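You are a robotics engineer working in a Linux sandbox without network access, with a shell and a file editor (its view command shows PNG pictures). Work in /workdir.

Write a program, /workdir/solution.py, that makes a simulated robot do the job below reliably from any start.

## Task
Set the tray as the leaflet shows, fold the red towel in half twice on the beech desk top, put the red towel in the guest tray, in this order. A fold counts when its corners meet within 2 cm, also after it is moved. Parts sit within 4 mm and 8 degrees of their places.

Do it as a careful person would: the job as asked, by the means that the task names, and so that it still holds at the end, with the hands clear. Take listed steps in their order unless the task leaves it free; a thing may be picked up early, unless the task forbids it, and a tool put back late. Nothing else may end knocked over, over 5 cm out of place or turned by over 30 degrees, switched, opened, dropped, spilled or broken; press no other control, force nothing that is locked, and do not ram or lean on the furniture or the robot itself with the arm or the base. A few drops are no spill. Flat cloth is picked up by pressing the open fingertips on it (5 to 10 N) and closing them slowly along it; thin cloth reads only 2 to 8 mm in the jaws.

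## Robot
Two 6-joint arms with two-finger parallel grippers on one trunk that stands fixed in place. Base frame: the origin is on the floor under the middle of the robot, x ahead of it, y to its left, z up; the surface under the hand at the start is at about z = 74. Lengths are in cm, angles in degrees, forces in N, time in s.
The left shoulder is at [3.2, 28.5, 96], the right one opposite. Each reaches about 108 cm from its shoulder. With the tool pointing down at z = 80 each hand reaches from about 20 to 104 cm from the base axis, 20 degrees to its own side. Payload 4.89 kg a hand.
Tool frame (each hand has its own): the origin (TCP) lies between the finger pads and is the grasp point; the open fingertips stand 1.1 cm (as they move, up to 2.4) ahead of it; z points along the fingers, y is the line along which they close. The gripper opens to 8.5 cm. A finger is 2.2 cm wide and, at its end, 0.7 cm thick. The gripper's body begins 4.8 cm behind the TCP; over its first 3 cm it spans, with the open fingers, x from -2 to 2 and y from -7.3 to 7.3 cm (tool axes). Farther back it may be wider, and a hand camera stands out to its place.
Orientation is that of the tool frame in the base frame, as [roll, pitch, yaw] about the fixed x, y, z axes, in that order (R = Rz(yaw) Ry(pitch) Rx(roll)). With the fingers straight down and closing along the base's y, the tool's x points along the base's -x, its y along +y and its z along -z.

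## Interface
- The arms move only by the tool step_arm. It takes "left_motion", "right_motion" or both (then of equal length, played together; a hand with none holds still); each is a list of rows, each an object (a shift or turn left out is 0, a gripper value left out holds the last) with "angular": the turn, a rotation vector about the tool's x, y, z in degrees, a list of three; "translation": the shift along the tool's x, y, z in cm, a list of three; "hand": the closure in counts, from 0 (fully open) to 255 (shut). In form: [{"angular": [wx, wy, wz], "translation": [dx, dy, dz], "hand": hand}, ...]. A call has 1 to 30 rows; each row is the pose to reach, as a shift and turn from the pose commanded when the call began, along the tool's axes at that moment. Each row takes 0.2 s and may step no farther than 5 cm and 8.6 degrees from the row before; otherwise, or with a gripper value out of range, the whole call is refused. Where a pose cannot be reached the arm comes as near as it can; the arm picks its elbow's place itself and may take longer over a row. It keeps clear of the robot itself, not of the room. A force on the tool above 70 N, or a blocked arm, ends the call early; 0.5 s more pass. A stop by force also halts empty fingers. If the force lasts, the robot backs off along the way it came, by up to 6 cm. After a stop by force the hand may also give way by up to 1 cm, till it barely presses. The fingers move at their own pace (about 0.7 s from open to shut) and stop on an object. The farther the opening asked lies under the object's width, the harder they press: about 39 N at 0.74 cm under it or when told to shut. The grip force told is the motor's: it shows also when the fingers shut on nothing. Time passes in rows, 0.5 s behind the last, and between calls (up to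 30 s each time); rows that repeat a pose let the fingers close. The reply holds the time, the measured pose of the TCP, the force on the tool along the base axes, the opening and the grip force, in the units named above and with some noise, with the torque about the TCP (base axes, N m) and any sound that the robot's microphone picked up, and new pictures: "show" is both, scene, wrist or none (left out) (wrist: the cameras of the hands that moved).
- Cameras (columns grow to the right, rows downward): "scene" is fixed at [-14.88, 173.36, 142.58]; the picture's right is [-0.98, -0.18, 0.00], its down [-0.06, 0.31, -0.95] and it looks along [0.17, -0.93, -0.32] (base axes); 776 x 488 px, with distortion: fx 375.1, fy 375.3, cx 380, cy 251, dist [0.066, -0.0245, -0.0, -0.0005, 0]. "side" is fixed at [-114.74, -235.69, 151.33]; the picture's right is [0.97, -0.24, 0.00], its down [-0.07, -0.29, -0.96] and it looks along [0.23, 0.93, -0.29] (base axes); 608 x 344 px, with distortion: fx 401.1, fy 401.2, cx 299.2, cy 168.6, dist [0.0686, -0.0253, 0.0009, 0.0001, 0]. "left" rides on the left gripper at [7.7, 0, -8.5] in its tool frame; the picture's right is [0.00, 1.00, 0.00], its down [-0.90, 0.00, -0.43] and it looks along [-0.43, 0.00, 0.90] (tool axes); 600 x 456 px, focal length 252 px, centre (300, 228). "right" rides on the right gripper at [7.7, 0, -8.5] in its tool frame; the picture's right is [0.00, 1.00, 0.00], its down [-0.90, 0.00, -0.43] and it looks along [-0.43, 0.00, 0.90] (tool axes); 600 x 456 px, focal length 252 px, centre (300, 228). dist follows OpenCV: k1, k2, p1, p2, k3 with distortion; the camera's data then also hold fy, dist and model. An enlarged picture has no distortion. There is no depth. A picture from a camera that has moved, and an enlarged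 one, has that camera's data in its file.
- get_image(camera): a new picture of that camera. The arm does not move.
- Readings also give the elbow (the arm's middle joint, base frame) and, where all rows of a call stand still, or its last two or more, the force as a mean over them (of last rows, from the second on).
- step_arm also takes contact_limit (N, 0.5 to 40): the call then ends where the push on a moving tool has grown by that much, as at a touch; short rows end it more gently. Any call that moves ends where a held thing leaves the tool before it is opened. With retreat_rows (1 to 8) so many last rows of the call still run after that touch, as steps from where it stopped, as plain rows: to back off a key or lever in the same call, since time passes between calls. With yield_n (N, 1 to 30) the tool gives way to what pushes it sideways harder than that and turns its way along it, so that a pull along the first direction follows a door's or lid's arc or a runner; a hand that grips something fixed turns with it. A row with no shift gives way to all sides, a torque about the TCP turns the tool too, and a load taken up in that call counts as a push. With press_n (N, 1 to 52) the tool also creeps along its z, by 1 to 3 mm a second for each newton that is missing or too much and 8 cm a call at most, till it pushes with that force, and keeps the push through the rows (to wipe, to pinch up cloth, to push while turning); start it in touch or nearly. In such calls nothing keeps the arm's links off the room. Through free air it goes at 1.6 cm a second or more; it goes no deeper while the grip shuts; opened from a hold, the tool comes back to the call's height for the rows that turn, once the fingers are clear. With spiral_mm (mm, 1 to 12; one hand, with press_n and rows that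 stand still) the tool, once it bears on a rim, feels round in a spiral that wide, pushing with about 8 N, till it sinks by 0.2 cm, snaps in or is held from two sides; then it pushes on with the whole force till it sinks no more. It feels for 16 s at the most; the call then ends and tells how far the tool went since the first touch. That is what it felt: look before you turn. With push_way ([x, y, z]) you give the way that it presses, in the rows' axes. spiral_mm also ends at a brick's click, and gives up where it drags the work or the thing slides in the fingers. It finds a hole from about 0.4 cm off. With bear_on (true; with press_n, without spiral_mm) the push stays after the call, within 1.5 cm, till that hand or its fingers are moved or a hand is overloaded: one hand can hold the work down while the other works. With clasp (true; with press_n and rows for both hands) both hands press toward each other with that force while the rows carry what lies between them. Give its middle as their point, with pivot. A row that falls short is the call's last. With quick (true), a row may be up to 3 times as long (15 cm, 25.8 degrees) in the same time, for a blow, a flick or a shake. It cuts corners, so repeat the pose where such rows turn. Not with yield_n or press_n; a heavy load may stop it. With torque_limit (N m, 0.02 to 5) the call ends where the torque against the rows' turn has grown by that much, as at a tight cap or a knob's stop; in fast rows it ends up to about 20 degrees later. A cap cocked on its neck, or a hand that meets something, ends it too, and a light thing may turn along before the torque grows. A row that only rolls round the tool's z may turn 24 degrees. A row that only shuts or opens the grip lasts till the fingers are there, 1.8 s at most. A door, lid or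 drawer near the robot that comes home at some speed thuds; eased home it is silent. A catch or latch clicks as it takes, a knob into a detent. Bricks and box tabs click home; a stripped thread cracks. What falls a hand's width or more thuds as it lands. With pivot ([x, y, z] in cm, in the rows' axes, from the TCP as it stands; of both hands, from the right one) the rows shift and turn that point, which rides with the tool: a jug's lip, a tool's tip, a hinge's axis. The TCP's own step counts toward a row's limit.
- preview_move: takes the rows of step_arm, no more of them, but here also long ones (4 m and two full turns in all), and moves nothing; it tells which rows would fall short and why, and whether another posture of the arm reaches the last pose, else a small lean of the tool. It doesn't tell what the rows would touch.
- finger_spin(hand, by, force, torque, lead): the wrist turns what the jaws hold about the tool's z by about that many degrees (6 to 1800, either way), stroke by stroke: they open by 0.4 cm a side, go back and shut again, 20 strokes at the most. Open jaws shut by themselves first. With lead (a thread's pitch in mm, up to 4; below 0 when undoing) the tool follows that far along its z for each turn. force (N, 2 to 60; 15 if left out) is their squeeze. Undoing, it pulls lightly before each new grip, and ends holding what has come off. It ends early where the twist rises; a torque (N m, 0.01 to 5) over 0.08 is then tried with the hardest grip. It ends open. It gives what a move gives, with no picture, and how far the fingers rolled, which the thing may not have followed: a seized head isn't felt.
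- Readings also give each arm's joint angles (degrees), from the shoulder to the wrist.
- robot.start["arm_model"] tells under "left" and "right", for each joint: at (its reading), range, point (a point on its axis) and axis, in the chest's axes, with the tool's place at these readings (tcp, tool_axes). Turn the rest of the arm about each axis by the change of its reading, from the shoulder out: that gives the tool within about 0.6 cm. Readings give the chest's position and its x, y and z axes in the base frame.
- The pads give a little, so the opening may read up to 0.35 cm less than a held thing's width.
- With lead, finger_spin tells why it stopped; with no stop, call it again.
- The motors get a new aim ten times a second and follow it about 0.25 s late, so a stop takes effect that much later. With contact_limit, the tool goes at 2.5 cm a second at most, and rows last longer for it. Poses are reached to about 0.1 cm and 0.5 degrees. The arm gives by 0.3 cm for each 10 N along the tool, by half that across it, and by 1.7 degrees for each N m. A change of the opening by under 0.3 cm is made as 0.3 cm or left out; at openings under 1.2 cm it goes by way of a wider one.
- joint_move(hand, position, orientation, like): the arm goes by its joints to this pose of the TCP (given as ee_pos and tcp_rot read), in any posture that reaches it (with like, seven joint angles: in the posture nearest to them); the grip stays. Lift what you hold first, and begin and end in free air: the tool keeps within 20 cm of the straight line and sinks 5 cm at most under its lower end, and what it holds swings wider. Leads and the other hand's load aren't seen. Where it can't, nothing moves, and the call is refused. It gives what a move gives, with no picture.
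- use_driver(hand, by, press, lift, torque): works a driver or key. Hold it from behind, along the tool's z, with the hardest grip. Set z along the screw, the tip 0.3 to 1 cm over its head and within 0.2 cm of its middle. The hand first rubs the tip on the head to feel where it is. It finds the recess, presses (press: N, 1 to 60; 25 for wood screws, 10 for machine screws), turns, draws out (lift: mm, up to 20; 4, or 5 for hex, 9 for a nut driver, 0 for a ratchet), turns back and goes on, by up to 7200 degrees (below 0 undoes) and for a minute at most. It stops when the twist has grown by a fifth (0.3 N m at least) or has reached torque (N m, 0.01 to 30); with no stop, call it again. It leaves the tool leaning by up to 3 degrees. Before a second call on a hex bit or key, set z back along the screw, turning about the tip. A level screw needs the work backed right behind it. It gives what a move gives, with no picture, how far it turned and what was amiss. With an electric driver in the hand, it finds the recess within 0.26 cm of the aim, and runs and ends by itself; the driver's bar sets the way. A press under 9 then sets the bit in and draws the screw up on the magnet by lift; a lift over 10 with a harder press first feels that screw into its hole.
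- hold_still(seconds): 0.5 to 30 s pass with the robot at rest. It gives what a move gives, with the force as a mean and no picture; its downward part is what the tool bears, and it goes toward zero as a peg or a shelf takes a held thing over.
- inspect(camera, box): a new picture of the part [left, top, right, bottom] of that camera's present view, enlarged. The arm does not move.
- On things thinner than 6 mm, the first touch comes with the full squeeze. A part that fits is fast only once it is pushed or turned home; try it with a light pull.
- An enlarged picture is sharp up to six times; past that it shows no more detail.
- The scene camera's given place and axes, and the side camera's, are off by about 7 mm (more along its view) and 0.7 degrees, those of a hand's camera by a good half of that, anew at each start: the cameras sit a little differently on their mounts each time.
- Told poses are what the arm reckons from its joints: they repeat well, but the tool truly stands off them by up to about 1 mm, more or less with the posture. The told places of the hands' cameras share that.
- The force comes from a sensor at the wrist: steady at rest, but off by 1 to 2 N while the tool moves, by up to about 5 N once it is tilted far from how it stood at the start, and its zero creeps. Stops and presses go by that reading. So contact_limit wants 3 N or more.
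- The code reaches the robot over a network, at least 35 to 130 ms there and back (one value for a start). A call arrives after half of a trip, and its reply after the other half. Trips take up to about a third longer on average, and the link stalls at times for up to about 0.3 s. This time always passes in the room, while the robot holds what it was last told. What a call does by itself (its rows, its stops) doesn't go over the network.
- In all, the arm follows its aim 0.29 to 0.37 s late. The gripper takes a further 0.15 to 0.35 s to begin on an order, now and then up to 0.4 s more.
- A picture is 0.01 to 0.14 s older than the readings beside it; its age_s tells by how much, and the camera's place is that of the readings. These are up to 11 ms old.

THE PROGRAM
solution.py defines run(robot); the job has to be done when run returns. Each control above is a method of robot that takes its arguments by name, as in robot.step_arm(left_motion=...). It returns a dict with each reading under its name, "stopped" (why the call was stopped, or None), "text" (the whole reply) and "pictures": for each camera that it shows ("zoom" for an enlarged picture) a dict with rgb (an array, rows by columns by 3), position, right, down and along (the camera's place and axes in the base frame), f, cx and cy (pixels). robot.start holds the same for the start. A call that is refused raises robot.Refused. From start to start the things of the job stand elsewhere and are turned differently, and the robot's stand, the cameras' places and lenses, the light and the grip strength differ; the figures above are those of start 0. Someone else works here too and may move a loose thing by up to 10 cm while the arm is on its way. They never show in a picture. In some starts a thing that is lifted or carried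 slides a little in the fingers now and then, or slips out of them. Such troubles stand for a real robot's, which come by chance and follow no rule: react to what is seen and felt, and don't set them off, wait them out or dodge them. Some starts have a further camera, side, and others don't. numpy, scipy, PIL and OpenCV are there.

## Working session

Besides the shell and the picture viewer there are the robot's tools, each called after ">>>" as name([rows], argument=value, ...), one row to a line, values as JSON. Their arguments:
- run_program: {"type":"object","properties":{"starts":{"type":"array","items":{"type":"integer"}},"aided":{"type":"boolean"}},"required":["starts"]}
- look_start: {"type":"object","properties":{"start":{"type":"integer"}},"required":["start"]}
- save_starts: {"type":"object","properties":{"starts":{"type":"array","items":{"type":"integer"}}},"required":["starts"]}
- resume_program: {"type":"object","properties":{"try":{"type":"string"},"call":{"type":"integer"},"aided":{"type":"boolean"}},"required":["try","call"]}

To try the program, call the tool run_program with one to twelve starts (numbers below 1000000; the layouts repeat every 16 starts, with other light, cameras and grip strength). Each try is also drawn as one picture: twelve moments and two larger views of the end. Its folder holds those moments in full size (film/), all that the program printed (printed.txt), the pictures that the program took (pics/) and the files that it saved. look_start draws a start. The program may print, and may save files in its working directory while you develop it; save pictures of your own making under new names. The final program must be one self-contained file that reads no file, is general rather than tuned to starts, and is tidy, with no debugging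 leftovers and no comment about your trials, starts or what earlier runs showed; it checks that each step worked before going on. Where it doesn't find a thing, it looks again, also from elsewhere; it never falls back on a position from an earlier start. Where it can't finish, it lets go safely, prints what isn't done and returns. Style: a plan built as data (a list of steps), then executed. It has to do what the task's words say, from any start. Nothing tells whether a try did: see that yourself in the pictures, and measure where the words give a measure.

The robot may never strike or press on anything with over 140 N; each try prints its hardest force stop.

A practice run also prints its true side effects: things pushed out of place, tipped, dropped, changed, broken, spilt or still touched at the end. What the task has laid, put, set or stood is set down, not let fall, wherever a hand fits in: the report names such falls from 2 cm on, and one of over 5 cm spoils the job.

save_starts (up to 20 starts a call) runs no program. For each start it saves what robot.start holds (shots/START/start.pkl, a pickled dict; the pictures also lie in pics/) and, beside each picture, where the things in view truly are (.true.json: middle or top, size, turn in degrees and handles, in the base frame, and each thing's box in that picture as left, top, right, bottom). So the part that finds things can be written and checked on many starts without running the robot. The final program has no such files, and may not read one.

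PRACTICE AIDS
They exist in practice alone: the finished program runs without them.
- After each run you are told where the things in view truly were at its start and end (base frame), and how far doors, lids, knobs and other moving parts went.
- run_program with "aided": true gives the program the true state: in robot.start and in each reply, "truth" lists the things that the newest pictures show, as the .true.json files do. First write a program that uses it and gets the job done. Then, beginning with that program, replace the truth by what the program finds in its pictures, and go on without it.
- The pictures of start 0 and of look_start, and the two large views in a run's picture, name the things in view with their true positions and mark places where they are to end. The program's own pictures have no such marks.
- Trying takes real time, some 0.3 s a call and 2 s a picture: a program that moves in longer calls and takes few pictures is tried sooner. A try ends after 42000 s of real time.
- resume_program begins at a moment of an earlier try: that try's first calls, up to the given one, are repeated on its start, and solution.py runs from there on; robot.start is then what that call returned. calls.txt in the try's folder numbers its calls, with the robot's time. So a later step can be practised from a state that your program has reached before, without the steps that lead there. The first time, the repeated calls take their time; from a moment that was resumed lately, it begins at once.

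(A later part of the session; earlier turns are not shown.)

```bash
cd /workdir && cat src/d* src/e*
```

```text
# ---------------------------------------------------------------- the work place

class Bench:
    """The robot at the desk, with all that it has found out about the place."""

    def __init__(self, robot):
        self.robot = robot
        self.arms = Arms(robot)
        self.cameras = {hand: Camera() for hand in HANDS}
        self.desk = DESK_GUESS
        self.places = {}
        self.seated = []
        self.wood = None
        self.front = None
        self.cloth = None
        self.folded = False
        self.farther = 0.0  # how much farther the towel is to jut out, after the jaws have missed a layer

    def shown(self, hand):
        """The picture that came with the last move."""
        return View(self.arms.reply["pictures"][hand], self.cameras[hand], self.arms.opening(hand))

    def look(self, hand):
        picture = self.robot.get_image(camera=hand)["pictures"][hand]
        return View(picture, self.cameras[hand], self.arms.opening(hand))

    def go(self, hand, *poses, **options):
        if self.arms.move({hand: list(poses)}, **options):
            raise Trouble(f"the {hand} hand was stopped: {self.arms.halt}")

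    def go_both(self, paths, **options):
        if self.arms.move(paths, **options):
            raise Trouble(f"the hands were stopped: {self.arms.halt}")

    def raised(self, hand, height):
        pose = self.arms.pose(hand)
        pose[2] = max(pose[2], self.desk + height)
        return self.within_reach(hand, pose)

    def within_reach(self, hand, pose, spare=1.5):
        """The pose, drawn in toward the shoulder as far as the arm needs."""
        inward = unit(self.arms.links[hand]["shoulder"][:2] - pose[:2])
        while self.arms.spare_reach(hand, pose) < spare:
            pose = shifted(pose, 0.5 * inward)
        return pose

    def view_from(self, hand, xy, height, yaw=0.0):
        pose = self.within_reach(hand, pose_at(xy, self.desk + height, yaw))
        self.go(hand, self.raised(hand, min(height, 16.0)), pose, opening=OPEN, show="wrist")
        return self.shown(hand)

    def overview(self):
        """Both hands look down on the whole desk."""
        paths = {hand: [self.raised(hand, 16.0), pose_at((77.0, 23.0 * SIDE[hand]), self.desk + 42.0)] for hand in HANDS}
        self.go_both(paths, opening=OPEN, show="wrist")
        views = [self.shown(hand) for hand in HANDS]
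        for view in views:
            view.learn_tint(self.desk)
        self.wood = bare_wood(views, self.desk)
        return views

    def parked(self, hand):
        return pose_at((62.0, 42.0 * SIDE[hand]), self.desk + 28.0)

    def clearance(self):
        """For each cell of the work area, how far it is to the end of the bare desk top."""
        return ndimage.distance_transform_edt(np.pad(self.wood, 1))[1:-1, 1:-1] * CELL


def bare_wood(views, desk):
    """The cells of the work area where some view shows bare desk top."""
    grid = plane(WORK_X, WORK_Y, desk)
    wood = np.zeros(grid.shape[:2], bool)
    for view in views:
        wood |= view.sees(grid) & (sample(view.colour("wood"), view.project(grid)) > 0.5)
    return ndimage.binary_opening(wood, iterations=3)


def front_edge(views, desk):
    """The x at which the desk top begins."""
    wood = bare_wood(views, desk)[:, np.abs(WORK_Y) < 20.0]
    return float(np.median(WORK_X[np.argmax(wood, axis=0)])) + 2 * CELL


def find_things(views, desk):
    found = {}
    for shapes, foot in (((CUP, LID), desk), ((STRAINER, POT), desk), (RINGS, desk + TRAY_FLOOR)):
        found.update(spot_all(shapes, views, foot, taken=[place for place, _ in found.values()]))
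    return {shape: place for shape, (place, score) in found.items() if score > 0.3}


def feel_desk(bench):
    """Touch a bare spot of the desk with the open fingertips."""
    arms, grid = bench.arms, plane(WORK_X, WORK_Y, 0.0)
    room = np.minimum(bench.clearance(), 8.0)
    for place in bench.places.values():
        room = np.minimum(room, np.linalg.norm(grid[..., :2] - place[:2], axis=-1) - 3.0)
    room -= 0.1 * np.linalg.norm(grid[..., :2] - (70.0, -12.0), axis=-1)
    xy = grid[np.unravel_index(np.argmax(room), room.shape)][:2]
    bench.go("right", *(tip_pose(xy, bench.desk + height, OPEN) for height in (10.0, 2.0)))
    if arms.move({"right": [tip_pose(xy, bench.desk - 2.0, OPEN)]}, step=0.25, contact_limit=4.0):
        arms.rest(["right"])
        give = 0.03 * max(arms.reply["right_force"][2], 0.0)
        bench.desk = arms.measured("right")[2] - tip_length(OPEN) + 0.3 * give
    bench.go("right", bench.raised("right", 14.0))


def survey(bench):
    """Find the parts and the rings from several sides, and calibrate the hand cameras on them."""
    views = bench.overview()
    for xy in ((70.0, -38.0), (80.0, -8.0), (62.0, -20.0), None):
        bench.places = find_things(views, bench.desk)
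        missing = [shape.name for shape in PARTS + RINGS if shape not in bench.places]
        if not missing:
            break
        if xy is None:
            raise Trouble("not found: " + ", ".join(missing))
        views.append(bench.view_from("right", xy, 34.0))
    feel_desk(bench)
    parts, rings = (np.mean([bench.places[shape][:2] for shape in group], axis=0) for group in (PARTS, RINGS))
    views += [bench.view_from("right", parts, height, yaw) for height, yaw in ((19.0, 70.0), (21.0, -70.0))]
    ring_view = bench.view_from("right", rings + (-4.0, 2.0), 16.0, -10.0)
    bench.go("right", bench.parked("right"))
    views += [bench.view_from("left", parts + (-3.0, 7.0), height, yaw) for height, yaw in ((19.0, -90.0), (21.0, 40.0))]
    bench.go("left", bench.parked("left"))
    bench.places.update(find_things(views, bench.desk))
    for ring, (place, score) in spot_all(RINGS, [ring_view], bench.desk + TRAY_FLOOR).items():
        if score > 0.3:
            bench.places[ring] = place
    calibrate(views + [ring_view], bench.places)
    bench.front = front_edge(views[:2], bench.desk)


# ---------------------------------------------------------------- setting the tray

@dataclass(frozen=True)
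class Seat:
    """One step of the leaflet: a part, what it goes into, and how high it then stands in that."""

    part: Round
    base: Round
    rise: float
    yaw: float = 0.0


@dataclass
class Hold:
    """How a part sits in the right hand: its foot in the tool frame, and the pitch that stands it upright."""

    foot: np.ndarray
    pitch: float

    def pose(self, xy, z, yaw):
        pose = pose_at(xy, z, yaw, self.pitch * heading(yaw))
        pose[:3] -= axes_of(pose) @ self.foot
        return pose

    def state(self, pose):
        return np.append(pose[:3] + axes_of(pose) @ self.foot, pose[4:] - self.pitch * heading(pose[3]))


OVER_PARTS = CUP.height + 1.6
BESIDE_SEAT = np.array([-1.5, 7.5, 0.0])


def grasp_pose(part, foot, yaw, pitch):
    return tip_pose(foot, foot[2] + part.tips, part.width, yaw, pitch * heading(yaw))


def choose_grasp(bench, seat):
    """A yaw that keeps the fingers clear of the other parts, and the least pitch that reaches both ends."""
    part, foot = seat.part, bench.places[seat.part]
    target = bench.places[seat.base] + seat.rise * UP

    def room(yaw):
        jaws, least = across(heading(yaw)), 2.0
        for other in PARTS:
            offset, top = bench.places[other][:2] - foot[:2], bench.places[other][2] + other.height - foot[2]
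            for half_span, half_width, low in ((part.width / 2 + 2.5, 1.2, part.tips - 0.5), (6.3, 2.0, part.tips + 3.0)):
                if other is not part and top > low:
                    nearest = jaws * np.clip(offset @ jaws, -half_span, half_span)
                    least = min(least, gap(offset, nearest) - half_width - other.face[1])
        return least - 0.004 * abs(yaw - seat.yaw)

    for pitch in (0.0, 5.0, 10.0, 15.0, 20.0, 25.0):
        def reaches(place, yaw, lift):
            return bench.arms.spare_reach("right", shifted(grasp_pose(part, place, yaw, pitch), z=lift)) > 1.5

        yaws = [yaw for yaw in np.arange(-90.0, 91.0, 10.0) if reaches(foot, yaw, OVER_PARTS - part.tips)]
        roomy = yaws and room(max(yaws, key=room)) > 0.3 - pitch / 25
        if roomy and reaches(target, seat.yaw, 7.0) and reaches(target + BESIDE_SEAT, 0.0, 7.0):
            return max(yaws, key=room), pitch
    raise Trouble(f"the {part.name} or its place is out of reach")


def sight(bench, shape, view, within):
    """The shape's foot as a close view shows it, at most so far from where it was; None if it is not there."""
    was = bench.places[shape]
    others = [place for other, place in bench.places.items() if other.colour == shape.colour and gap(place, was) > 4.0]
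    guess, score = spot(shape, [view], was[2], near=was, within=within, taken=others)
    fits = [measure(shape, view, upright(foot), 0.7) for foot in ([was, guess] if score > 0.2 else [was])]
    state, share = max(fits, key=lambda fit: fit[1])
    note('   sight', shape.name, state[:3].round(2), 'was', was.round(2), 'share %.2f score %.2f' % (share, score))
    return state[:3] if share > 0.38 else None


def ground(bench, xy):
    """The height of what a part stands on at this place: the tray's floor or the desk."""
    offset = xy[:2] - np.mean([bench.places[ring][:2] for ring in RINGS], axis=0)
    return bench.desk + TRAY_FLOOR * (-30.3 < offset[0] < 6.0 and abs(offset[1]) < 10.0)


def find_again(bench, part):
    """Look for a part that is not where it was: under the hand, then from further sides, and each time closely at the best guess."""
    others = [bench.places[other] for other in PARTS if other is not part and other.colour == part.colour]
    for xy, yaw in ((bench.arms.pose("right")[:2], 0.0), ((78.0, -25.0), 0.0), ((74.0, -4.0), 20.0), ((70.0, -45.0), -20.0)):
        guess, score = spot(part, [bench.view_from("right", xy, 30.0, yaw)], bench.desk, taken=others)
        note('   find_again', part.name, guess.round(2), 'score %.2f' % score)
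        if score > 0.25:
            bench.places[part] = np.append(guess[:2], ground(bench, guess))
            foot = sight(bench, part, bench.view_from("right", guess[:2] + 2.0 * heading(0.0), 17.0), 6.0)
            if foot is not None:
                bench.places[part] = foot
                return
    raise Trouble(f"the {part.name} is not to be found")


def check_hold(bench, part):
    if abs(bench.arms.opening("right") - part.width) > 0.6:
        raise Trouble(f"the {part.name} is not in the jaws")


def pick(bench, seat):
    """Take the part, and return how it is held."""
    arms, part = bench.arms, seat.part
    for _ in range(4):
        aim, (yaw, pitch) = bench.places[part], choose_grasp(bench, seat)
        above = shifted(grasp_pose(part, aim, yaw, pitch), z=OVER_PARTS - part.tips)
        transit = shifted(above, z=max(0.0, min(arms.pose("right")[2], bench.desk + 16.0) - above[2]))
        bench.go("right", bench.within_reach("right", transit), above, opening=OPEN, show="wrist")
        foot = sight(bench, part, bench.shown("right"), 11.0)
        if foot is None:
            raise Trouble(f"the {part.name} is not where it was")
        bench.places[part] = foot
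        if gap(foot, aim) < 1.0:
            break
    above = shifted(above, foot - aim)
    bench.go("right", above, opening=min(part.width + 3.0, OPEN))
    if arms.move({"right": [grasp_pose(part, foot, yaw, pitch)]}, contact_limit=6.0, show="wrist"):
        raise Trouble(f"the fingers met something on the way down to the {part.name}")
    state, share = measure(part, bench.shown("right"), upright(foot), 0.6)
    note('   between', (state[:3] - foot).round(2), 'share %.2f' % share)
    if share < 0.25:
        raise Trouble(f"the {part.name} is not between the fingers")
    if gap(state, foot) > 0.25:
        foot = bench.places[part] = state[:3]
        bench.go("right", grasp_pose(part, foot, yaw, pitch))
    arms.grip(["right"], part.width + 0.5, part.width - 0.8)
    check_hold(bench, part)
    pose = arms.measured("right")
    return Hold(axes_of(pose).T @ (foot - pose[:3]) * [1.0, 0.0, 1.0], pitch)


def carry_height(bench, part, start, end):
    """The lowest height of the part's foot that clears the tray's rim and all parts near the way."""
    height, way = bench.desk + 3.2, end[:2] - start[:2]
    for other in PARTS:
        place = bench.places[other]
        nearest = start[:2] + way * np.clip((place[:2] - start[:2]) @ way / max(way @ way, 1e-6), 0.0, 1.0)
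        distance = gap(place, nearest)
        if other is not part and distance < 10.5:
            height = max(height, place[2] + other.height + 1.3 - (0.0 if distance < 7.0 else part.tips))
    return height


def has_slid(bench, part, hold):
    """See in the newest picture whether the part has slid or swung in the fingers; if so, update the hold."""
    check_hold(bench, part)
    pose, view = bench.arms.measured("right"), bench.shown("right")
    ahead, expected = heading(pose[3]), hold.state(pose)
    ways = np.array([[*ahead, 0.0, 0.0, 0.0], [0.0, 0.0, 1.0, 0.0, 0.0], [*(0.26 * part.tips * ahead), 0.0, *(15.0 * ahead)]])
    state, share = measure(part, view, expected, 0.2)
    loose, loose_share = measure(part, view, expected, 1.2, ways)
    note('   held', part.name, (state - expected).round(2), '%.2f' % share, (loose - expected).round(2), '%.2f' % loose_share)
    if loose_share > 1.3 * share + 0.05:
        state, share = loose, loose_share
    if share < 0.25 or np.linalg.norm((state - expected) * [1.0, 1.0, 0.6, 0.06, 0.06]) < 0.25:
        return False
    hold.foot = axes_of(pose).T @ (state[:3] - pose[:3]) * [1.0, 0.0, 1.0]
    hold.pitch = float((pose[4:] - state[3:]) @ ahead)
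    return True


def sight_base(bench, seat, hold, height):
    """Hold the part beside its seat and see where that is.  The tray's other things move with it."""
    for lift in (0.0, 6.0, 12.0):
        was = bench.places[seat.base]
        pose = bench.within_reach("right", hold.pose(was + BESIDE_SEAT, height + lift, 0.0), 0.5)
        bench.go("right", pose, step=3.0, show="wrist")
        has_slid(bench, seat.part, hold)
        foot = sight(bench, seat.base, bench.shown("right"), 2.0 + lift)
        if foot is not None:
            for shape in RINGS + tuple(bench.seated):
                bench.places[shape] = bench.places[shape] + (foot - was)
            return
    raise Trouble(f"the {seat.base.name} is not where it was")


def place(bench, seat, hold):
    """Carry the held part over and let it down into its seat."""
    arms, part, start = bench.arms, seat.part, bench.places[seat.part]
    rim = bench.places[seat.base][2] + seat.base.height
    height = carry_height(bench, part, start, bench.places[seat.base] + BESIDE_SEAT)
    bench.go("right", shifted(arms.pose("right"), z=height - start[2]), step=3.0)
    height = max(height, rim + 1.5)
    for attempt in range(3):
        sight_base(bench, seat, hold, height)
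        target = bench.places[seat.base] + seat.rise * UP
        bench.go("right", *(hold.pose(target, z, seat.yaw) for z in (height, rim + 0.9)), step=2.5, show="wrist")
        if has_slid(bench, part, hold):
            bench.go("right", hold.pose(target, rim + 0.9, seat.yaw), step=2.5)
        seated = hold.pose(target, target[2], seat.yaw)
        if not (target[2] + 1.0 < rim and arms.move({"right": [shifted(seated, z=0.8)]}, contact_limit=4.0)):
            arms.move({"right": [shifted(seated, z=-0.8)]}, step=0.25, contact_limit=3.5)
        check_hold(bench, part)
        note('   seat error', (arms.pose("right") - seated).round(2))
        if arms.pose("right")[2] < seated[2] + 0.3:
            break
        if attempt == 2:
            arms.rest(["right"], press_n=6.0, spiral_mm=4.0)
        else:
            bench.go("right", hold.pose(target, height, seat.yaw), step=2.5)
    bench.places[part] = hold.state(arms.pose("right"))[:3]
    release(bench, part)


def release(bench, part):
    bench.arms.grip(["right"], part.width + 0.4, part.width + 1.8)
    bench.go("right", shifted(bench.arms.pose("right"), z=part.height - part.tips + 2.5), step=2.5, show="wrist")


def put_back(bench, part, hold, foot):
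    """Stand a held part on the desk again where it came from."""
    yaw, high = bench.arms.pose("right")[3], bench.desk + 12.0
    bench.go("right", bench.raised("right", 12.0 + hold.foot[2]), *(hold.pose(foot, z, yaw) for z in (high, foot[2] + 2.0)), step=3.0)
    bench.arms.move({"right": [hold.pose(foot, foot[2] - 1.0, yaw)]}, step=0.25, contact_limit=4.0)
    bench.places[part] = foot
    release(bench, part)


def is_seated(bench, seat, view):
    target = upright(bench.places[seat.base] + seat.rise * UP)
    state, share = measure(seat.part, view, target, 0.5)
    loose, loose_share = measure(seat.part, view, state, 0.2, np.diag([1.0, 1.0, 1.0, 10.0, 10.0])[2:])
    note('   seated?', seat.part.name, (state - target).round(2), '%.2f' % share, (loose - target).round(2), '%.2f' % loose_share)
    if share > 0.3:
        bench.places[seat.part] = state[:3]
    return share > 0.4 and gap(state, target) < 0.35 and np.linalg.norm(loose[3:]) < 6.0


def set_part(bench, seat):
    """Seat one part, and see that it sits."""
    part = seat.part
    for _ in range(5):
        hold = None
        try:
            hold = pick(bench, seat)
            source = bench.places[part]
            place(bench, seat, hold)
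            if is_seated(bench, seat, bench.shown("right")):
                bench.seated.append(part)
                return
        except Trouble as trouble:
            print("once more:", trouble)
            if hold and abs(bench.arms.opening("right") - part.width) < 0.6:
                put_back(bench, part, hold, source)
            else:
                bench.go("right", bench.raised("right", 17.0), opening=OPEN)
                find_again(bench, part)
    raise Trouble(f"the {part.name} could not be seated")
```

```bash
cd /workdir && cat src/f* src/h* && sed -n 1,200p src/g*
```

```text
# ---------------------------------------------------------------- seeing the towel

TOWEL_LONG, TOWEL_SHORT = 39.3, 27.5
AHEAD, LEFT = np.array([1.0, 0.0]), np.array([0.0, 1.0])
CORNERS = np.array([[1.0, 1.0], [-1.0, 1.0], [-1.0, -1.0], [1.0, -1.0]])
GRID = plane(WORK_X, WORK_Y, 0.0)[..., :2]


def disc(radius):
    ticks = np.arange(-round(radius / CELL), round(radius / CELL) + 1) * CELL
    return np.hypot(*np.meshgrid(ticks, ticks)) <= radius + 0.05


def within(xy, radius):
    return np.linalg.norm(GRID - xy[:2], axis=-1) < radius


@dataclass
class Corner:
    """A point of the silhouette that juts out, the way into the cloth from it, and its angle."""

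    tip: np.ndarray
    inward: np.ndarray
    angle: float


@dataclass
class Box:
    """The rectangle that the silhouette fills best."""

    centre: np.ndarray
    axes: np.ndarray  # the directions of its sides: away from the robot, and to the left
    size: np.ndarray

    @property
    def skew(self):
        return bearing(self.axes[0])

    def corner(self, signs, inset=0.0):
        return self.centre + (np.asarray(signs) * (self.size / 2 - inset)) @ self.axes


class Cloth:
    """The towel's silhouette and check pattern on the work area, as one view shows them."""

    def __init__(self, bench, view, height=0.3):
        grid = plane(WORK_X, WORK_Y, bench.desk + height)
        pixels, rings = view.project(grid), np.mean([bench.places[ring][:2] for ring in RINGS], axis=0)
        crockery = (GRID[..., 0] > rings[0] - 4.5) & (GRID[..., 1] < rings[1] + 11.0)
        self.view, self.seen = view, view.sees(grid)
        red = ndimage.binary_opening(self.seen & ~crockery & (sample(view.colour("towel"), pixels) > 0.5), disc(0.4))
        bright = sample(view.tone[..., 0], pixels)
        pale = (sample(view.colour("pale"), pixels) > 0.5) & (bright > np.sum(bright[red]) / max(red.sum(), 1) - 0.5)
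        cloth = red | pale & self.seen & ndimage.binary_dilation(red, disc(1.0)) & (GRID[..., 0] > bench.front)
        patches, _ = ndimage.label(ndimage.binary_fill_holes(ndimage.binary_closing(cloth, disc(0.75))))
        self.mask = patches == 1 + np.argmax(np.bincount(patches.ravel(), minlength=2)[1:])
        self.points = GRID[self.mask]
        self.share = len(self.points) * CELL ** 2 / (TOWEL_LONG * TOWEL_SHORT)
        self.pattern = sample(view.chroma()[..., 0], pixels)

    def is_whole(self):
        return self.share > 0.08 and self.seen[ndimage.binary_dilation(self.mask, iterations=2)].all()

    def corner_at(self, tip, radius=5.0):
        near = self.mask & within(tip, radius)
        return Corner(tip, unit(GRID[near].mean(axis=0) - tip), 360.0 * near.sum() / disc(radius).sum())

    def corners(self, radius=3.5):
        kernel = disc(radius).astype(np.float32)
        cover = cv2.filter2D(self.mask.astype(np.float32), -1, kernel / kernel.sum())
        cover[~self.mask] = 1.0
        tips = (cover == ndimage.minimum_filter(cover, size=int(6.0 / CELL))) & (cover < 0.42)
        return [self.corner_at(tip) for tip in GRID[tips]]

    def weave(self, xy, radius):
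        """The direction of the uppermost stripes around a point, up to a quarter turn, and how evenly they run (0 to 1)."""
        slope = ndimage.sobel(self.pattern, 0) + 1j * ndimage.sobel(self.pattern, 1)
        slope = slope[ndimage.binary_erosion(self.mask, iterations=2) & within(xy, radius)]
        power = np.abs(slope) ** 2 + 1e-6
        mean = np.sum(slope ** 4 / power) / (power.sum() + 1e-6)
        return np.angle(mean, deg=True) / 4, abs(mean)

    def span(self, along, aside, low, high):
        """Where the cloth begins and ends along a direction, over a band of places across it."""
        position, offset = self.points @ along, self.points @ aside
        lines = [position[np.abs(offset - middle) < 0.3] for middle in np.arange(low, high, 0.25)]
        ends = [(line.min(), line.max()) for line in lines if len(line)]
        if not ends:
            raise Trouble("the towel is out of shape")
        return np.median(ends, axis=0)

    @cached_property
    def box(self):
        angle, _ = self.weave(self.points.mean(axis=0), 25.0)
        axes = np.array([heading(angle), heading(angle + 90.0)])
        spans = np.array([self.span(along, aside, *np.percentile(self.points @ aside, (10, 90)))
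                          for along, aside in (axes, axes[::-1])])
        return Box(spans.mean(axis=1) @ axes, axes, spans[:, 1] - spans[:, 0])

    def beside(self, axis, side, low=1.0, high=4.0):
        """Where the cloth begins and ends along one axis of its box, in a band inside one of the box's edges."""
        along, aside = self.box.axes[axis], side * self.box.axes[1 - axis]
        edge = self.box.centre @ aside + self.box.size[1 - axis] / 2
        return self.span(along, aside, edge - high, edge - low)

    def near_corners(self):
        """The left and the right end of the edge that is nearest to the robot."""
        tips = [self.points[np.argmax(self.points @ (-1.0, SIDE[hand]))] for hand in HANDS]
        away, corners = -across(unit(tips[0] - tips[1])), []
        for hand, tip in zip(HANDS, tips):
            outward = SIDE[hand] * across(away)
            near = self.span(away, outward, tip @ outward - 3.0, tip @ outward - 0.5)[0]
            corners.append(near * away + self.span(outward, away, near + 0.5, near + 3.0)[1] * outward)
        return corners

    def shortfalls(self, size):
        """For each corner, how far the silhouette stays behind that of a sheet of this size."""
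        offsets = (self.points - self.box.centre) @ self.box.axes.T
        return (np.sum(size) / 2 - np.max(offsets @ CORNERS.T, axis=0)) / np.sqrt(2.0)

    def stripes_along(self, start, end):
        """How plainly unbroken stripes run beside this line, as they do beside an edge that lies uppermost."""
        along = unit(end - start)
        inward = across(along) * np.sign((self.points.mean(axis=0) - start) @ across(along))
        way, depth = (GRID - start) @ along, (GRID - start) @ inward
        band = ndimage.binary_erosion(self.mask, iterations=2) & (way > 2.0) & (way < gap(start, end) - 9.0) & (np.abs(depth - 3.5) < 3.5)
        if band.sum() * CELL ** 2 < 60.0:
            return 0.0
        values = (self.pattern[band] - self.pattern[band].mean()) / self.pattern[band].std()
        return max(abs(np.mean(values * np.exp(2j * np.pi * (depth + slope * way)[band] / period)))
                   for period in np.arange(3.6, 4.9, 0.2) for slope in np.linspace(-0.08, 0.08, 9))

    def neatness(self, corner):
        return self.weave(corner.tip + 3.5 * corner.inward, 3.5)[1]

    def free_edge(self):
        """The left and the right corner of a long edge that lies uppermost across the desk, or None."""
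        choices = []
        for first, second in itertools.permutations(self.corners(), 2):
            length = gap(first.tip, second.tip)
            if 32.0 < length < 42.0 and abs(first.tip[1] - second.tip[1]) > 0.6 * length and self.neatness(first) > 0.38:
                stripes = self.stripes_along(first.tip, second.tip)
                score = stripes + 0.5 * (self.neatness(first) + self.neatness(second)) - 0.015 * abs(length - TOWEL_LONG)
                score += 0.15 * (self.share > 0.75 and first.tip[0] > self.box.centre[0])
                if stripes > 0.27:
                    choices.append((score - 0.004 * max(second.angle - 100.0, 0.0), first, second))
        if choices:
            return sorted(max(choices, key=lambda choice: choice[0])[1:], key=lambda corner: -corner.tip[1])


# ---------------------------------------------------------------- the plan

@dataclass(frozen=True)
class Step:
    """One step of the job.  A step on the towel has a test that tells from the last look at it whether its result holds."""

    name: str
    action: Callable
    holds: Optional[Callable] = None


LEAFLET = (Seat(CUP, BIG_RING, 0.0), Seat(STRAINER, CUP, 3.2), Seat(LID, STRAINER, 4.3), Seat(POT, SMALL_RING, 0.0, -45.0))

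PLAN = [
    Step("find the tea things", survey),
    *(Step(f"set the {seat.part.name} in the {seat.base.name}", partial(set_part, seat=seat)) for seat in LEAFLET),
    Step("spread the towel out", spread_towel, lies_open),
    Step("smooth its corners", smooth_towel, lies_flat),
    Step("fold it in half", fold_once, is_halved),
    Step("fold it in half again", fold_twice, is_quartered),
    Step("lay it in the tray", stow_towel, is_stowed),
]
SETBACKS = 8


def free_hands(bench):
    """Take the hands clear, and lay down the towel if one of them holds it in the air."""
    arms = bench.arms
    aloft = [hand for hand in HANDS if holds_cloth(bench, hand) and arms.pose(hand)[2] > bench.desk + 7.0][:1]
    for hand in reversed(HANDS):
        if hand not in aloft:
            arms.grip([hand], max(arms.opening(hand), 5.0))
            along = axes_of(arms.pose(hand))[:, 2]
            back = bench.within_reach(hand, shifted(arms.pose(hand), -5.0 * along[:2], -5.0 * along[2]))
            high = bench.within_reach(hand, shifted(back, z=max(bench.desk + 18.0 - back[2], 0.0)))
            arms.move({hand: [back, high, bench.parked(hand)]}, step=3.5)
    for hand in aloft:
        lay_on_desk(bench, hand)


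def step_to_repeat(bench, index):
    """After a setback: the last step up to this one that can start from the towel as it now lies."""
    if PLAN[index - 1].holds and PLAN[index].holds:
        see_towel(bench, "right", bench.cloth.box.centre, 0.5)
        while PLAN[index - 1].holds and not PLAN[index - 1].holds(bench):
            index -= 1
    return index


def run(robot):
    bench, index, setbacks, shaken = Bench(robot), 0, 0, False
    while index < len(PLAN) and setbacks <= SETBACKS:
        try:
            if shaken:
                free_hands(bench)
                index, shaken = step_to_repeat(bench, index), False
            step = PLAN[index]
            note('STEP', step.name)
            step.action(bench)
            if step.holds and not step.holds(bench):
                raise Trouble("the towel does not lie as it should")
            dump(bench)
            index += 1
        except (Trouble, robot.Refused) as trouble:
            print(f"setback in '{PLAN[index].name}': {trouble}")
            note('SETBACK', trouble)
            setbacks, shaken = setbacks + 1, True
    if index < len(PLAN):
        print("not done:", "; ".join(step.name for step in PLAN[index:]))
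        free_hands(bench)


# ---------------------------------------------------------------- handling the towel

PINCH_FORCE = 7.0
UPRIGHT = np.zeros(2)
ROLL = {"left": -90.0, "right": 90.0}
OVERHANG = 2.6
LEAST_READING = {1: 0.06, 2: 0.18, 4: 0.35}  # of the jaws' opening, shut on so many layers


def other_hand(hand):
    return HANDS[1 - HANDS.index(hand)]


def work_centre(bench):
    """The middle of the free desk top beside the tray."""
    return np.array([bench.front + 17.0, max(bench.places[BIG_RING][1] + 41.0, 6.0)])


def fingertips(bench, hand):
    pose = bench.arms.pose(hand)
    return (pose[:3] + tip_length(0.0) * axes_of(pose)[:, 2])[:2]


def hand_at(bench, hand, xy, height, yaw):
    return bench.arms.reaching(hand, xy, bench.desk + height, yaw)


def hands_at(bench, grips, height, opening=0.0):
    """Poses for grips {hand: (place, yaw, lean)}.  A hand that stands close behind the other leans back from it."""
    poses, far = {}, None
    for hand in sorted(grips, key=lambda hand: -grips[hand][0][0]):
        xy, yaw, lean = grips[hand]
        if far:
            way = grips[far][0] - xy
            needed = poses[far][4:] @ unit(way) + 15.0 - 1.5 * (np.linalg.norm(way) - 15.0)
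            lean = lean + max(needed, 0.0) * ramp(unit(way)[0], 0.0, 0.5) * unit(way)
        poses[hand], far = bench.arms.reaching(hand, xy, bench.desk + height, yaw, opening, lean), hand
    return poses


def along_path(stations):
    return {hand: [poses[hand] for poses in stations] for hand in stations[0]}


def see_towel(bench, hand, xy, height=0.3):
    """Look down on the towel with one hand, the other out of the way; if need be from other places."""
    for hand, place in ((hand, xy), ("left", (75.0, 32.0)), ("right", (75.0, -32.0)), ("left", (64.0, 0.0))):
        for _ in range(2):
            above, other = bench.within_reach(hand, pose_at(place, bench.desk + 38.0)), other_hand(hand)
            bench.go_both({hand: [bench.raised(hand, 14.0), above], other: [bench.raised(other, 14.0), bench.parked(other)]},
                          opening=OPEN, show="wrist")
            bench.cloth = Cloth(bench, bench.shown(hand), height)
            snapshot(bench, hand, bench.cloth)
            if bench.cloth.is_whole():
                return bench.cloth
            if bench.cloth.share < 0.02:
                break
            place = bench.cloth.points.mean(axis=0)
    raise Trouble("the towel is not to be seen")


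def holds_cloth(bench, hand, layers=1):
    return LEAST_READING[layers] < bench.arms.opening(hand) < 1.8


def check_pinch(bench, hands):
    for hand in hands:
        if not holds_cloth(bench, hand):
            raise Trouble(f"the towel is not in the {hand} hand")


def bear(bench, hands, force, **options):
    """Press the fingertips down till they bear with about this force."""
    for _ in range(4):
        bench.arms.rest(hands, 4, press_n=force, **options)
        if min(bench.arms.force(hand)[2] for hand in hands) > 0.6 * force:
            return
    raise Trouble("the fingers do not bear on the towel")


def touch(bench, grips, opening, force=PINCH_FORCE, **options):
    """Press the open fingertips on the cloth, if it still lies as last seen.  Grips are {hand: (place, yaw, lean)}."""
    bench.go_both(along_path([hands_at(bench, grips, height, opening) for height in (12.0, 0.9)]), opening=opening, show="wrist")
    for hand, (xy, _, _) in grips.items():
        close = Cloth(bench, bench.shown(hand))
        changed = (close.mask != bench.cloth.mask)[close.seen & bench.cloth.seen & within(xy, 10.0)]
        note('   touch', hand, np.round(xy, 1), 'changed %.2f' % np.mean(changed))
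        if changed.sum() > 0.35 * len(changed):
            raise Trouble("the towel has been moved")
    bear(bench, list(grips), force, **options)


def pinch(bench, grips, opening):
    """Gather the cloth between the fingertips into a ridge, and raise it a little."""
    arms, hands = bench.arms, list(grips)
    touch(bench, grips, opening)
    if arms.grip(hands, *np.linspace(opening, 1.3, int(opening))[1:], 0.0, press_n=PINCH_FORCE):
        arms.grip(hands, 1.3, 0.0, press_n=PINCH_FORCE)
    carry(bench, {hand: [shifted(arms.pose(hand), z=3.0)] for hand in hands}, step=2.0)
    note('   pinched', [bench.arms.opening(hand) for hand in hands])


def corner_grip(corner, depth, yaw_near=0.0):
    """The grip across a corner, with the yaw nearest to the one given."""
    return corner.tip + depth * corner.inward, yaw_near + wrap(bearing(corner.inward) - yaw_near, 180.0), UPRIGHT


def carry(bench, paths, step=2.5):
    bench.go_both(paths, step=step, show="wrist")
    check_pinch(bench, paths)


def lift(bench, hands, height=9.0):
    """Raise the open hands.  The robot may stop once for each, where the cloth comes off its fingertips."""
    paths = {hand: [bench.within_reach(hand, shifted(bench.arms.pose(hand), z=height))] for hand in hands}
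    if all(bench.arms.move(paths, step=3.0) for _ in hands):
        bench.go_both(paths, step=3.0)


def let_go(bench, hands, opening=4.5):
    bench.arms.grip(hands, opening / 2, opening)
    lift(bench, hands)


def lay_on_desk(bench, hand):
    """Bring the towel that hangs from this hand over the free desk top, and lay it down there."""
    arms, centre = bench.arms, work_centre(bench)
    yaw = np.clip(arms.pose(hand)[3], -90.0, 90.0)
    way = ((centre, 40.0), (centre + 10.0 * SIDE[hand] * LEFT, 2.5))
    arms.move({hand: [bench.raised(hand, 30.0)] + [hand_at(bench, hand, xy, height, yaw) for xy, height in way]}, step=3.0)
    let_go(bench, [hand])


def level(bench, xy, height, way, lean=75.0, roll=90.0):
    """A pose with the fingers pointing nearly level along this way, one above the other."""
    return tip_pose(xy, bench.desk + height, 0.0, bearing(way) + roll, lean * way)


def opened(pose, opening):
    """The pose at which the lower fingertip stands where it does with the jaws shut at the pose given."""
    _, jaws, along = axes_of(pose).T
    shift = (tip_length(0.0) - tip_length(opening)) * along + np.sign(jaws[2]) * jaws * opening / 2
    return shifted(pose, shift[:2], shift[2])


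def pitched(bench, hand, xy, height, way, pitch, toward):
    """The pose of a hand that pointed level along a way, once the direction "toward" has dipped by this angle."""
    axes = swing(-pitch * toward) @ axes_of(level(bench, xy, 0.0, way, 90.0, ROLL[hand]))
    return pose_of(np.append(xy, bench.desk + height) - tip_length(0.0) * axes[:, 2], axes, ROLL[hand])


def clamp(bench, places, layers):
    """Take the layers that jut out over the desk's edge flat between the jaws.  Places are {hand: (place, way)}.  Returns where."""
    arms = bench.arms

    def before_edge(xy, way, distance):
        return xy + way * (bench.front - distance - FINGER_WIDTH / 2 * abs(way[1]) - xy[0]) / way[0]

    def poses(distance, height, opening, lean=75.0):
        return {hand: opened(level(bench, before_edge(xy, way, distance), height, way, lean, ROLL[hand]), opening)
                for hand, (xy, way) in places.items()}

    bench.go_both(along_path([poses(7.0, 15.0, 5.5, 50.0), poses(5.5, -2.1, 5.5)]), opening=5.5)
    bench.go_both(along_path([poses(0.45, -2.1, 5.5)]), step=2.0, show="wrist")
    bench.go_both(along_path([poses(0.8, -0.4, 5.5)]), step=0.7, show="wrist")
    arms.grip_moving(poses(0.5, -0.2, 1.3), 5.5, 1.3)
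    arms.grip(list(places), 1.3, 0.0, show="wrist")
    note('   clamped', [arms.opening(hand) for hand in places])
    if max(np.linalg.norm(arms.force(hand)) for hand in places) > 12.0:
        raise Trouble("the jaws have caught the desk")
    if not all(holds_cloth(bench, hand, layers) for hand in places):
        bench.farther = min(bench.farther + 0.7, 1.4)
        raise Trouble("the jaws did not close on all layers of the towel")
    bench.farther = 0.0
    return {hand: before_edge(*place, 0.5) for hand, place in places.items()}


def unclamp(bench):
    """Open the right hand's jaws upward and draw the lower finger out from under the cloth."""
    pose = opened(bench.arms.pose("right"), 4.0)
    bench.arms.grip_moving({"right": pose}, 0.9, 4.0, show="wrist")
    along = axes_of(pose)[:, 2]
    back = shifted(pose, -4.0 * along[:2], -4.0 * along[2])
    bench.go("right", back, shifted(back, -3.0 * unit(along[:2]), 9.0), step=1.5, show="wrist")


class Line:
    """The towel hanging between both hands, as from a clothes line."""

    def __init__(self, bench, leans=None):
        left, right = (fingertips(bench, hand) for hand in HANDS)
        self.bench, self.leans = bench, leans or dict.fromkeys(HANDS, UPRIGHT)
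        self.middle, self.width, self.angle = (left + right) / 2, gap(left, right), 90.0 + wrap(bearing(left - right) - 90.0)
        self.twists = {hand: bench.arms.pose(hand)[3] - self.angle for hand in HANDS}
        self.height = 3.0

    def _poses(self, middle, height, angle):
        half = heading(angle) * self.width / 2
```

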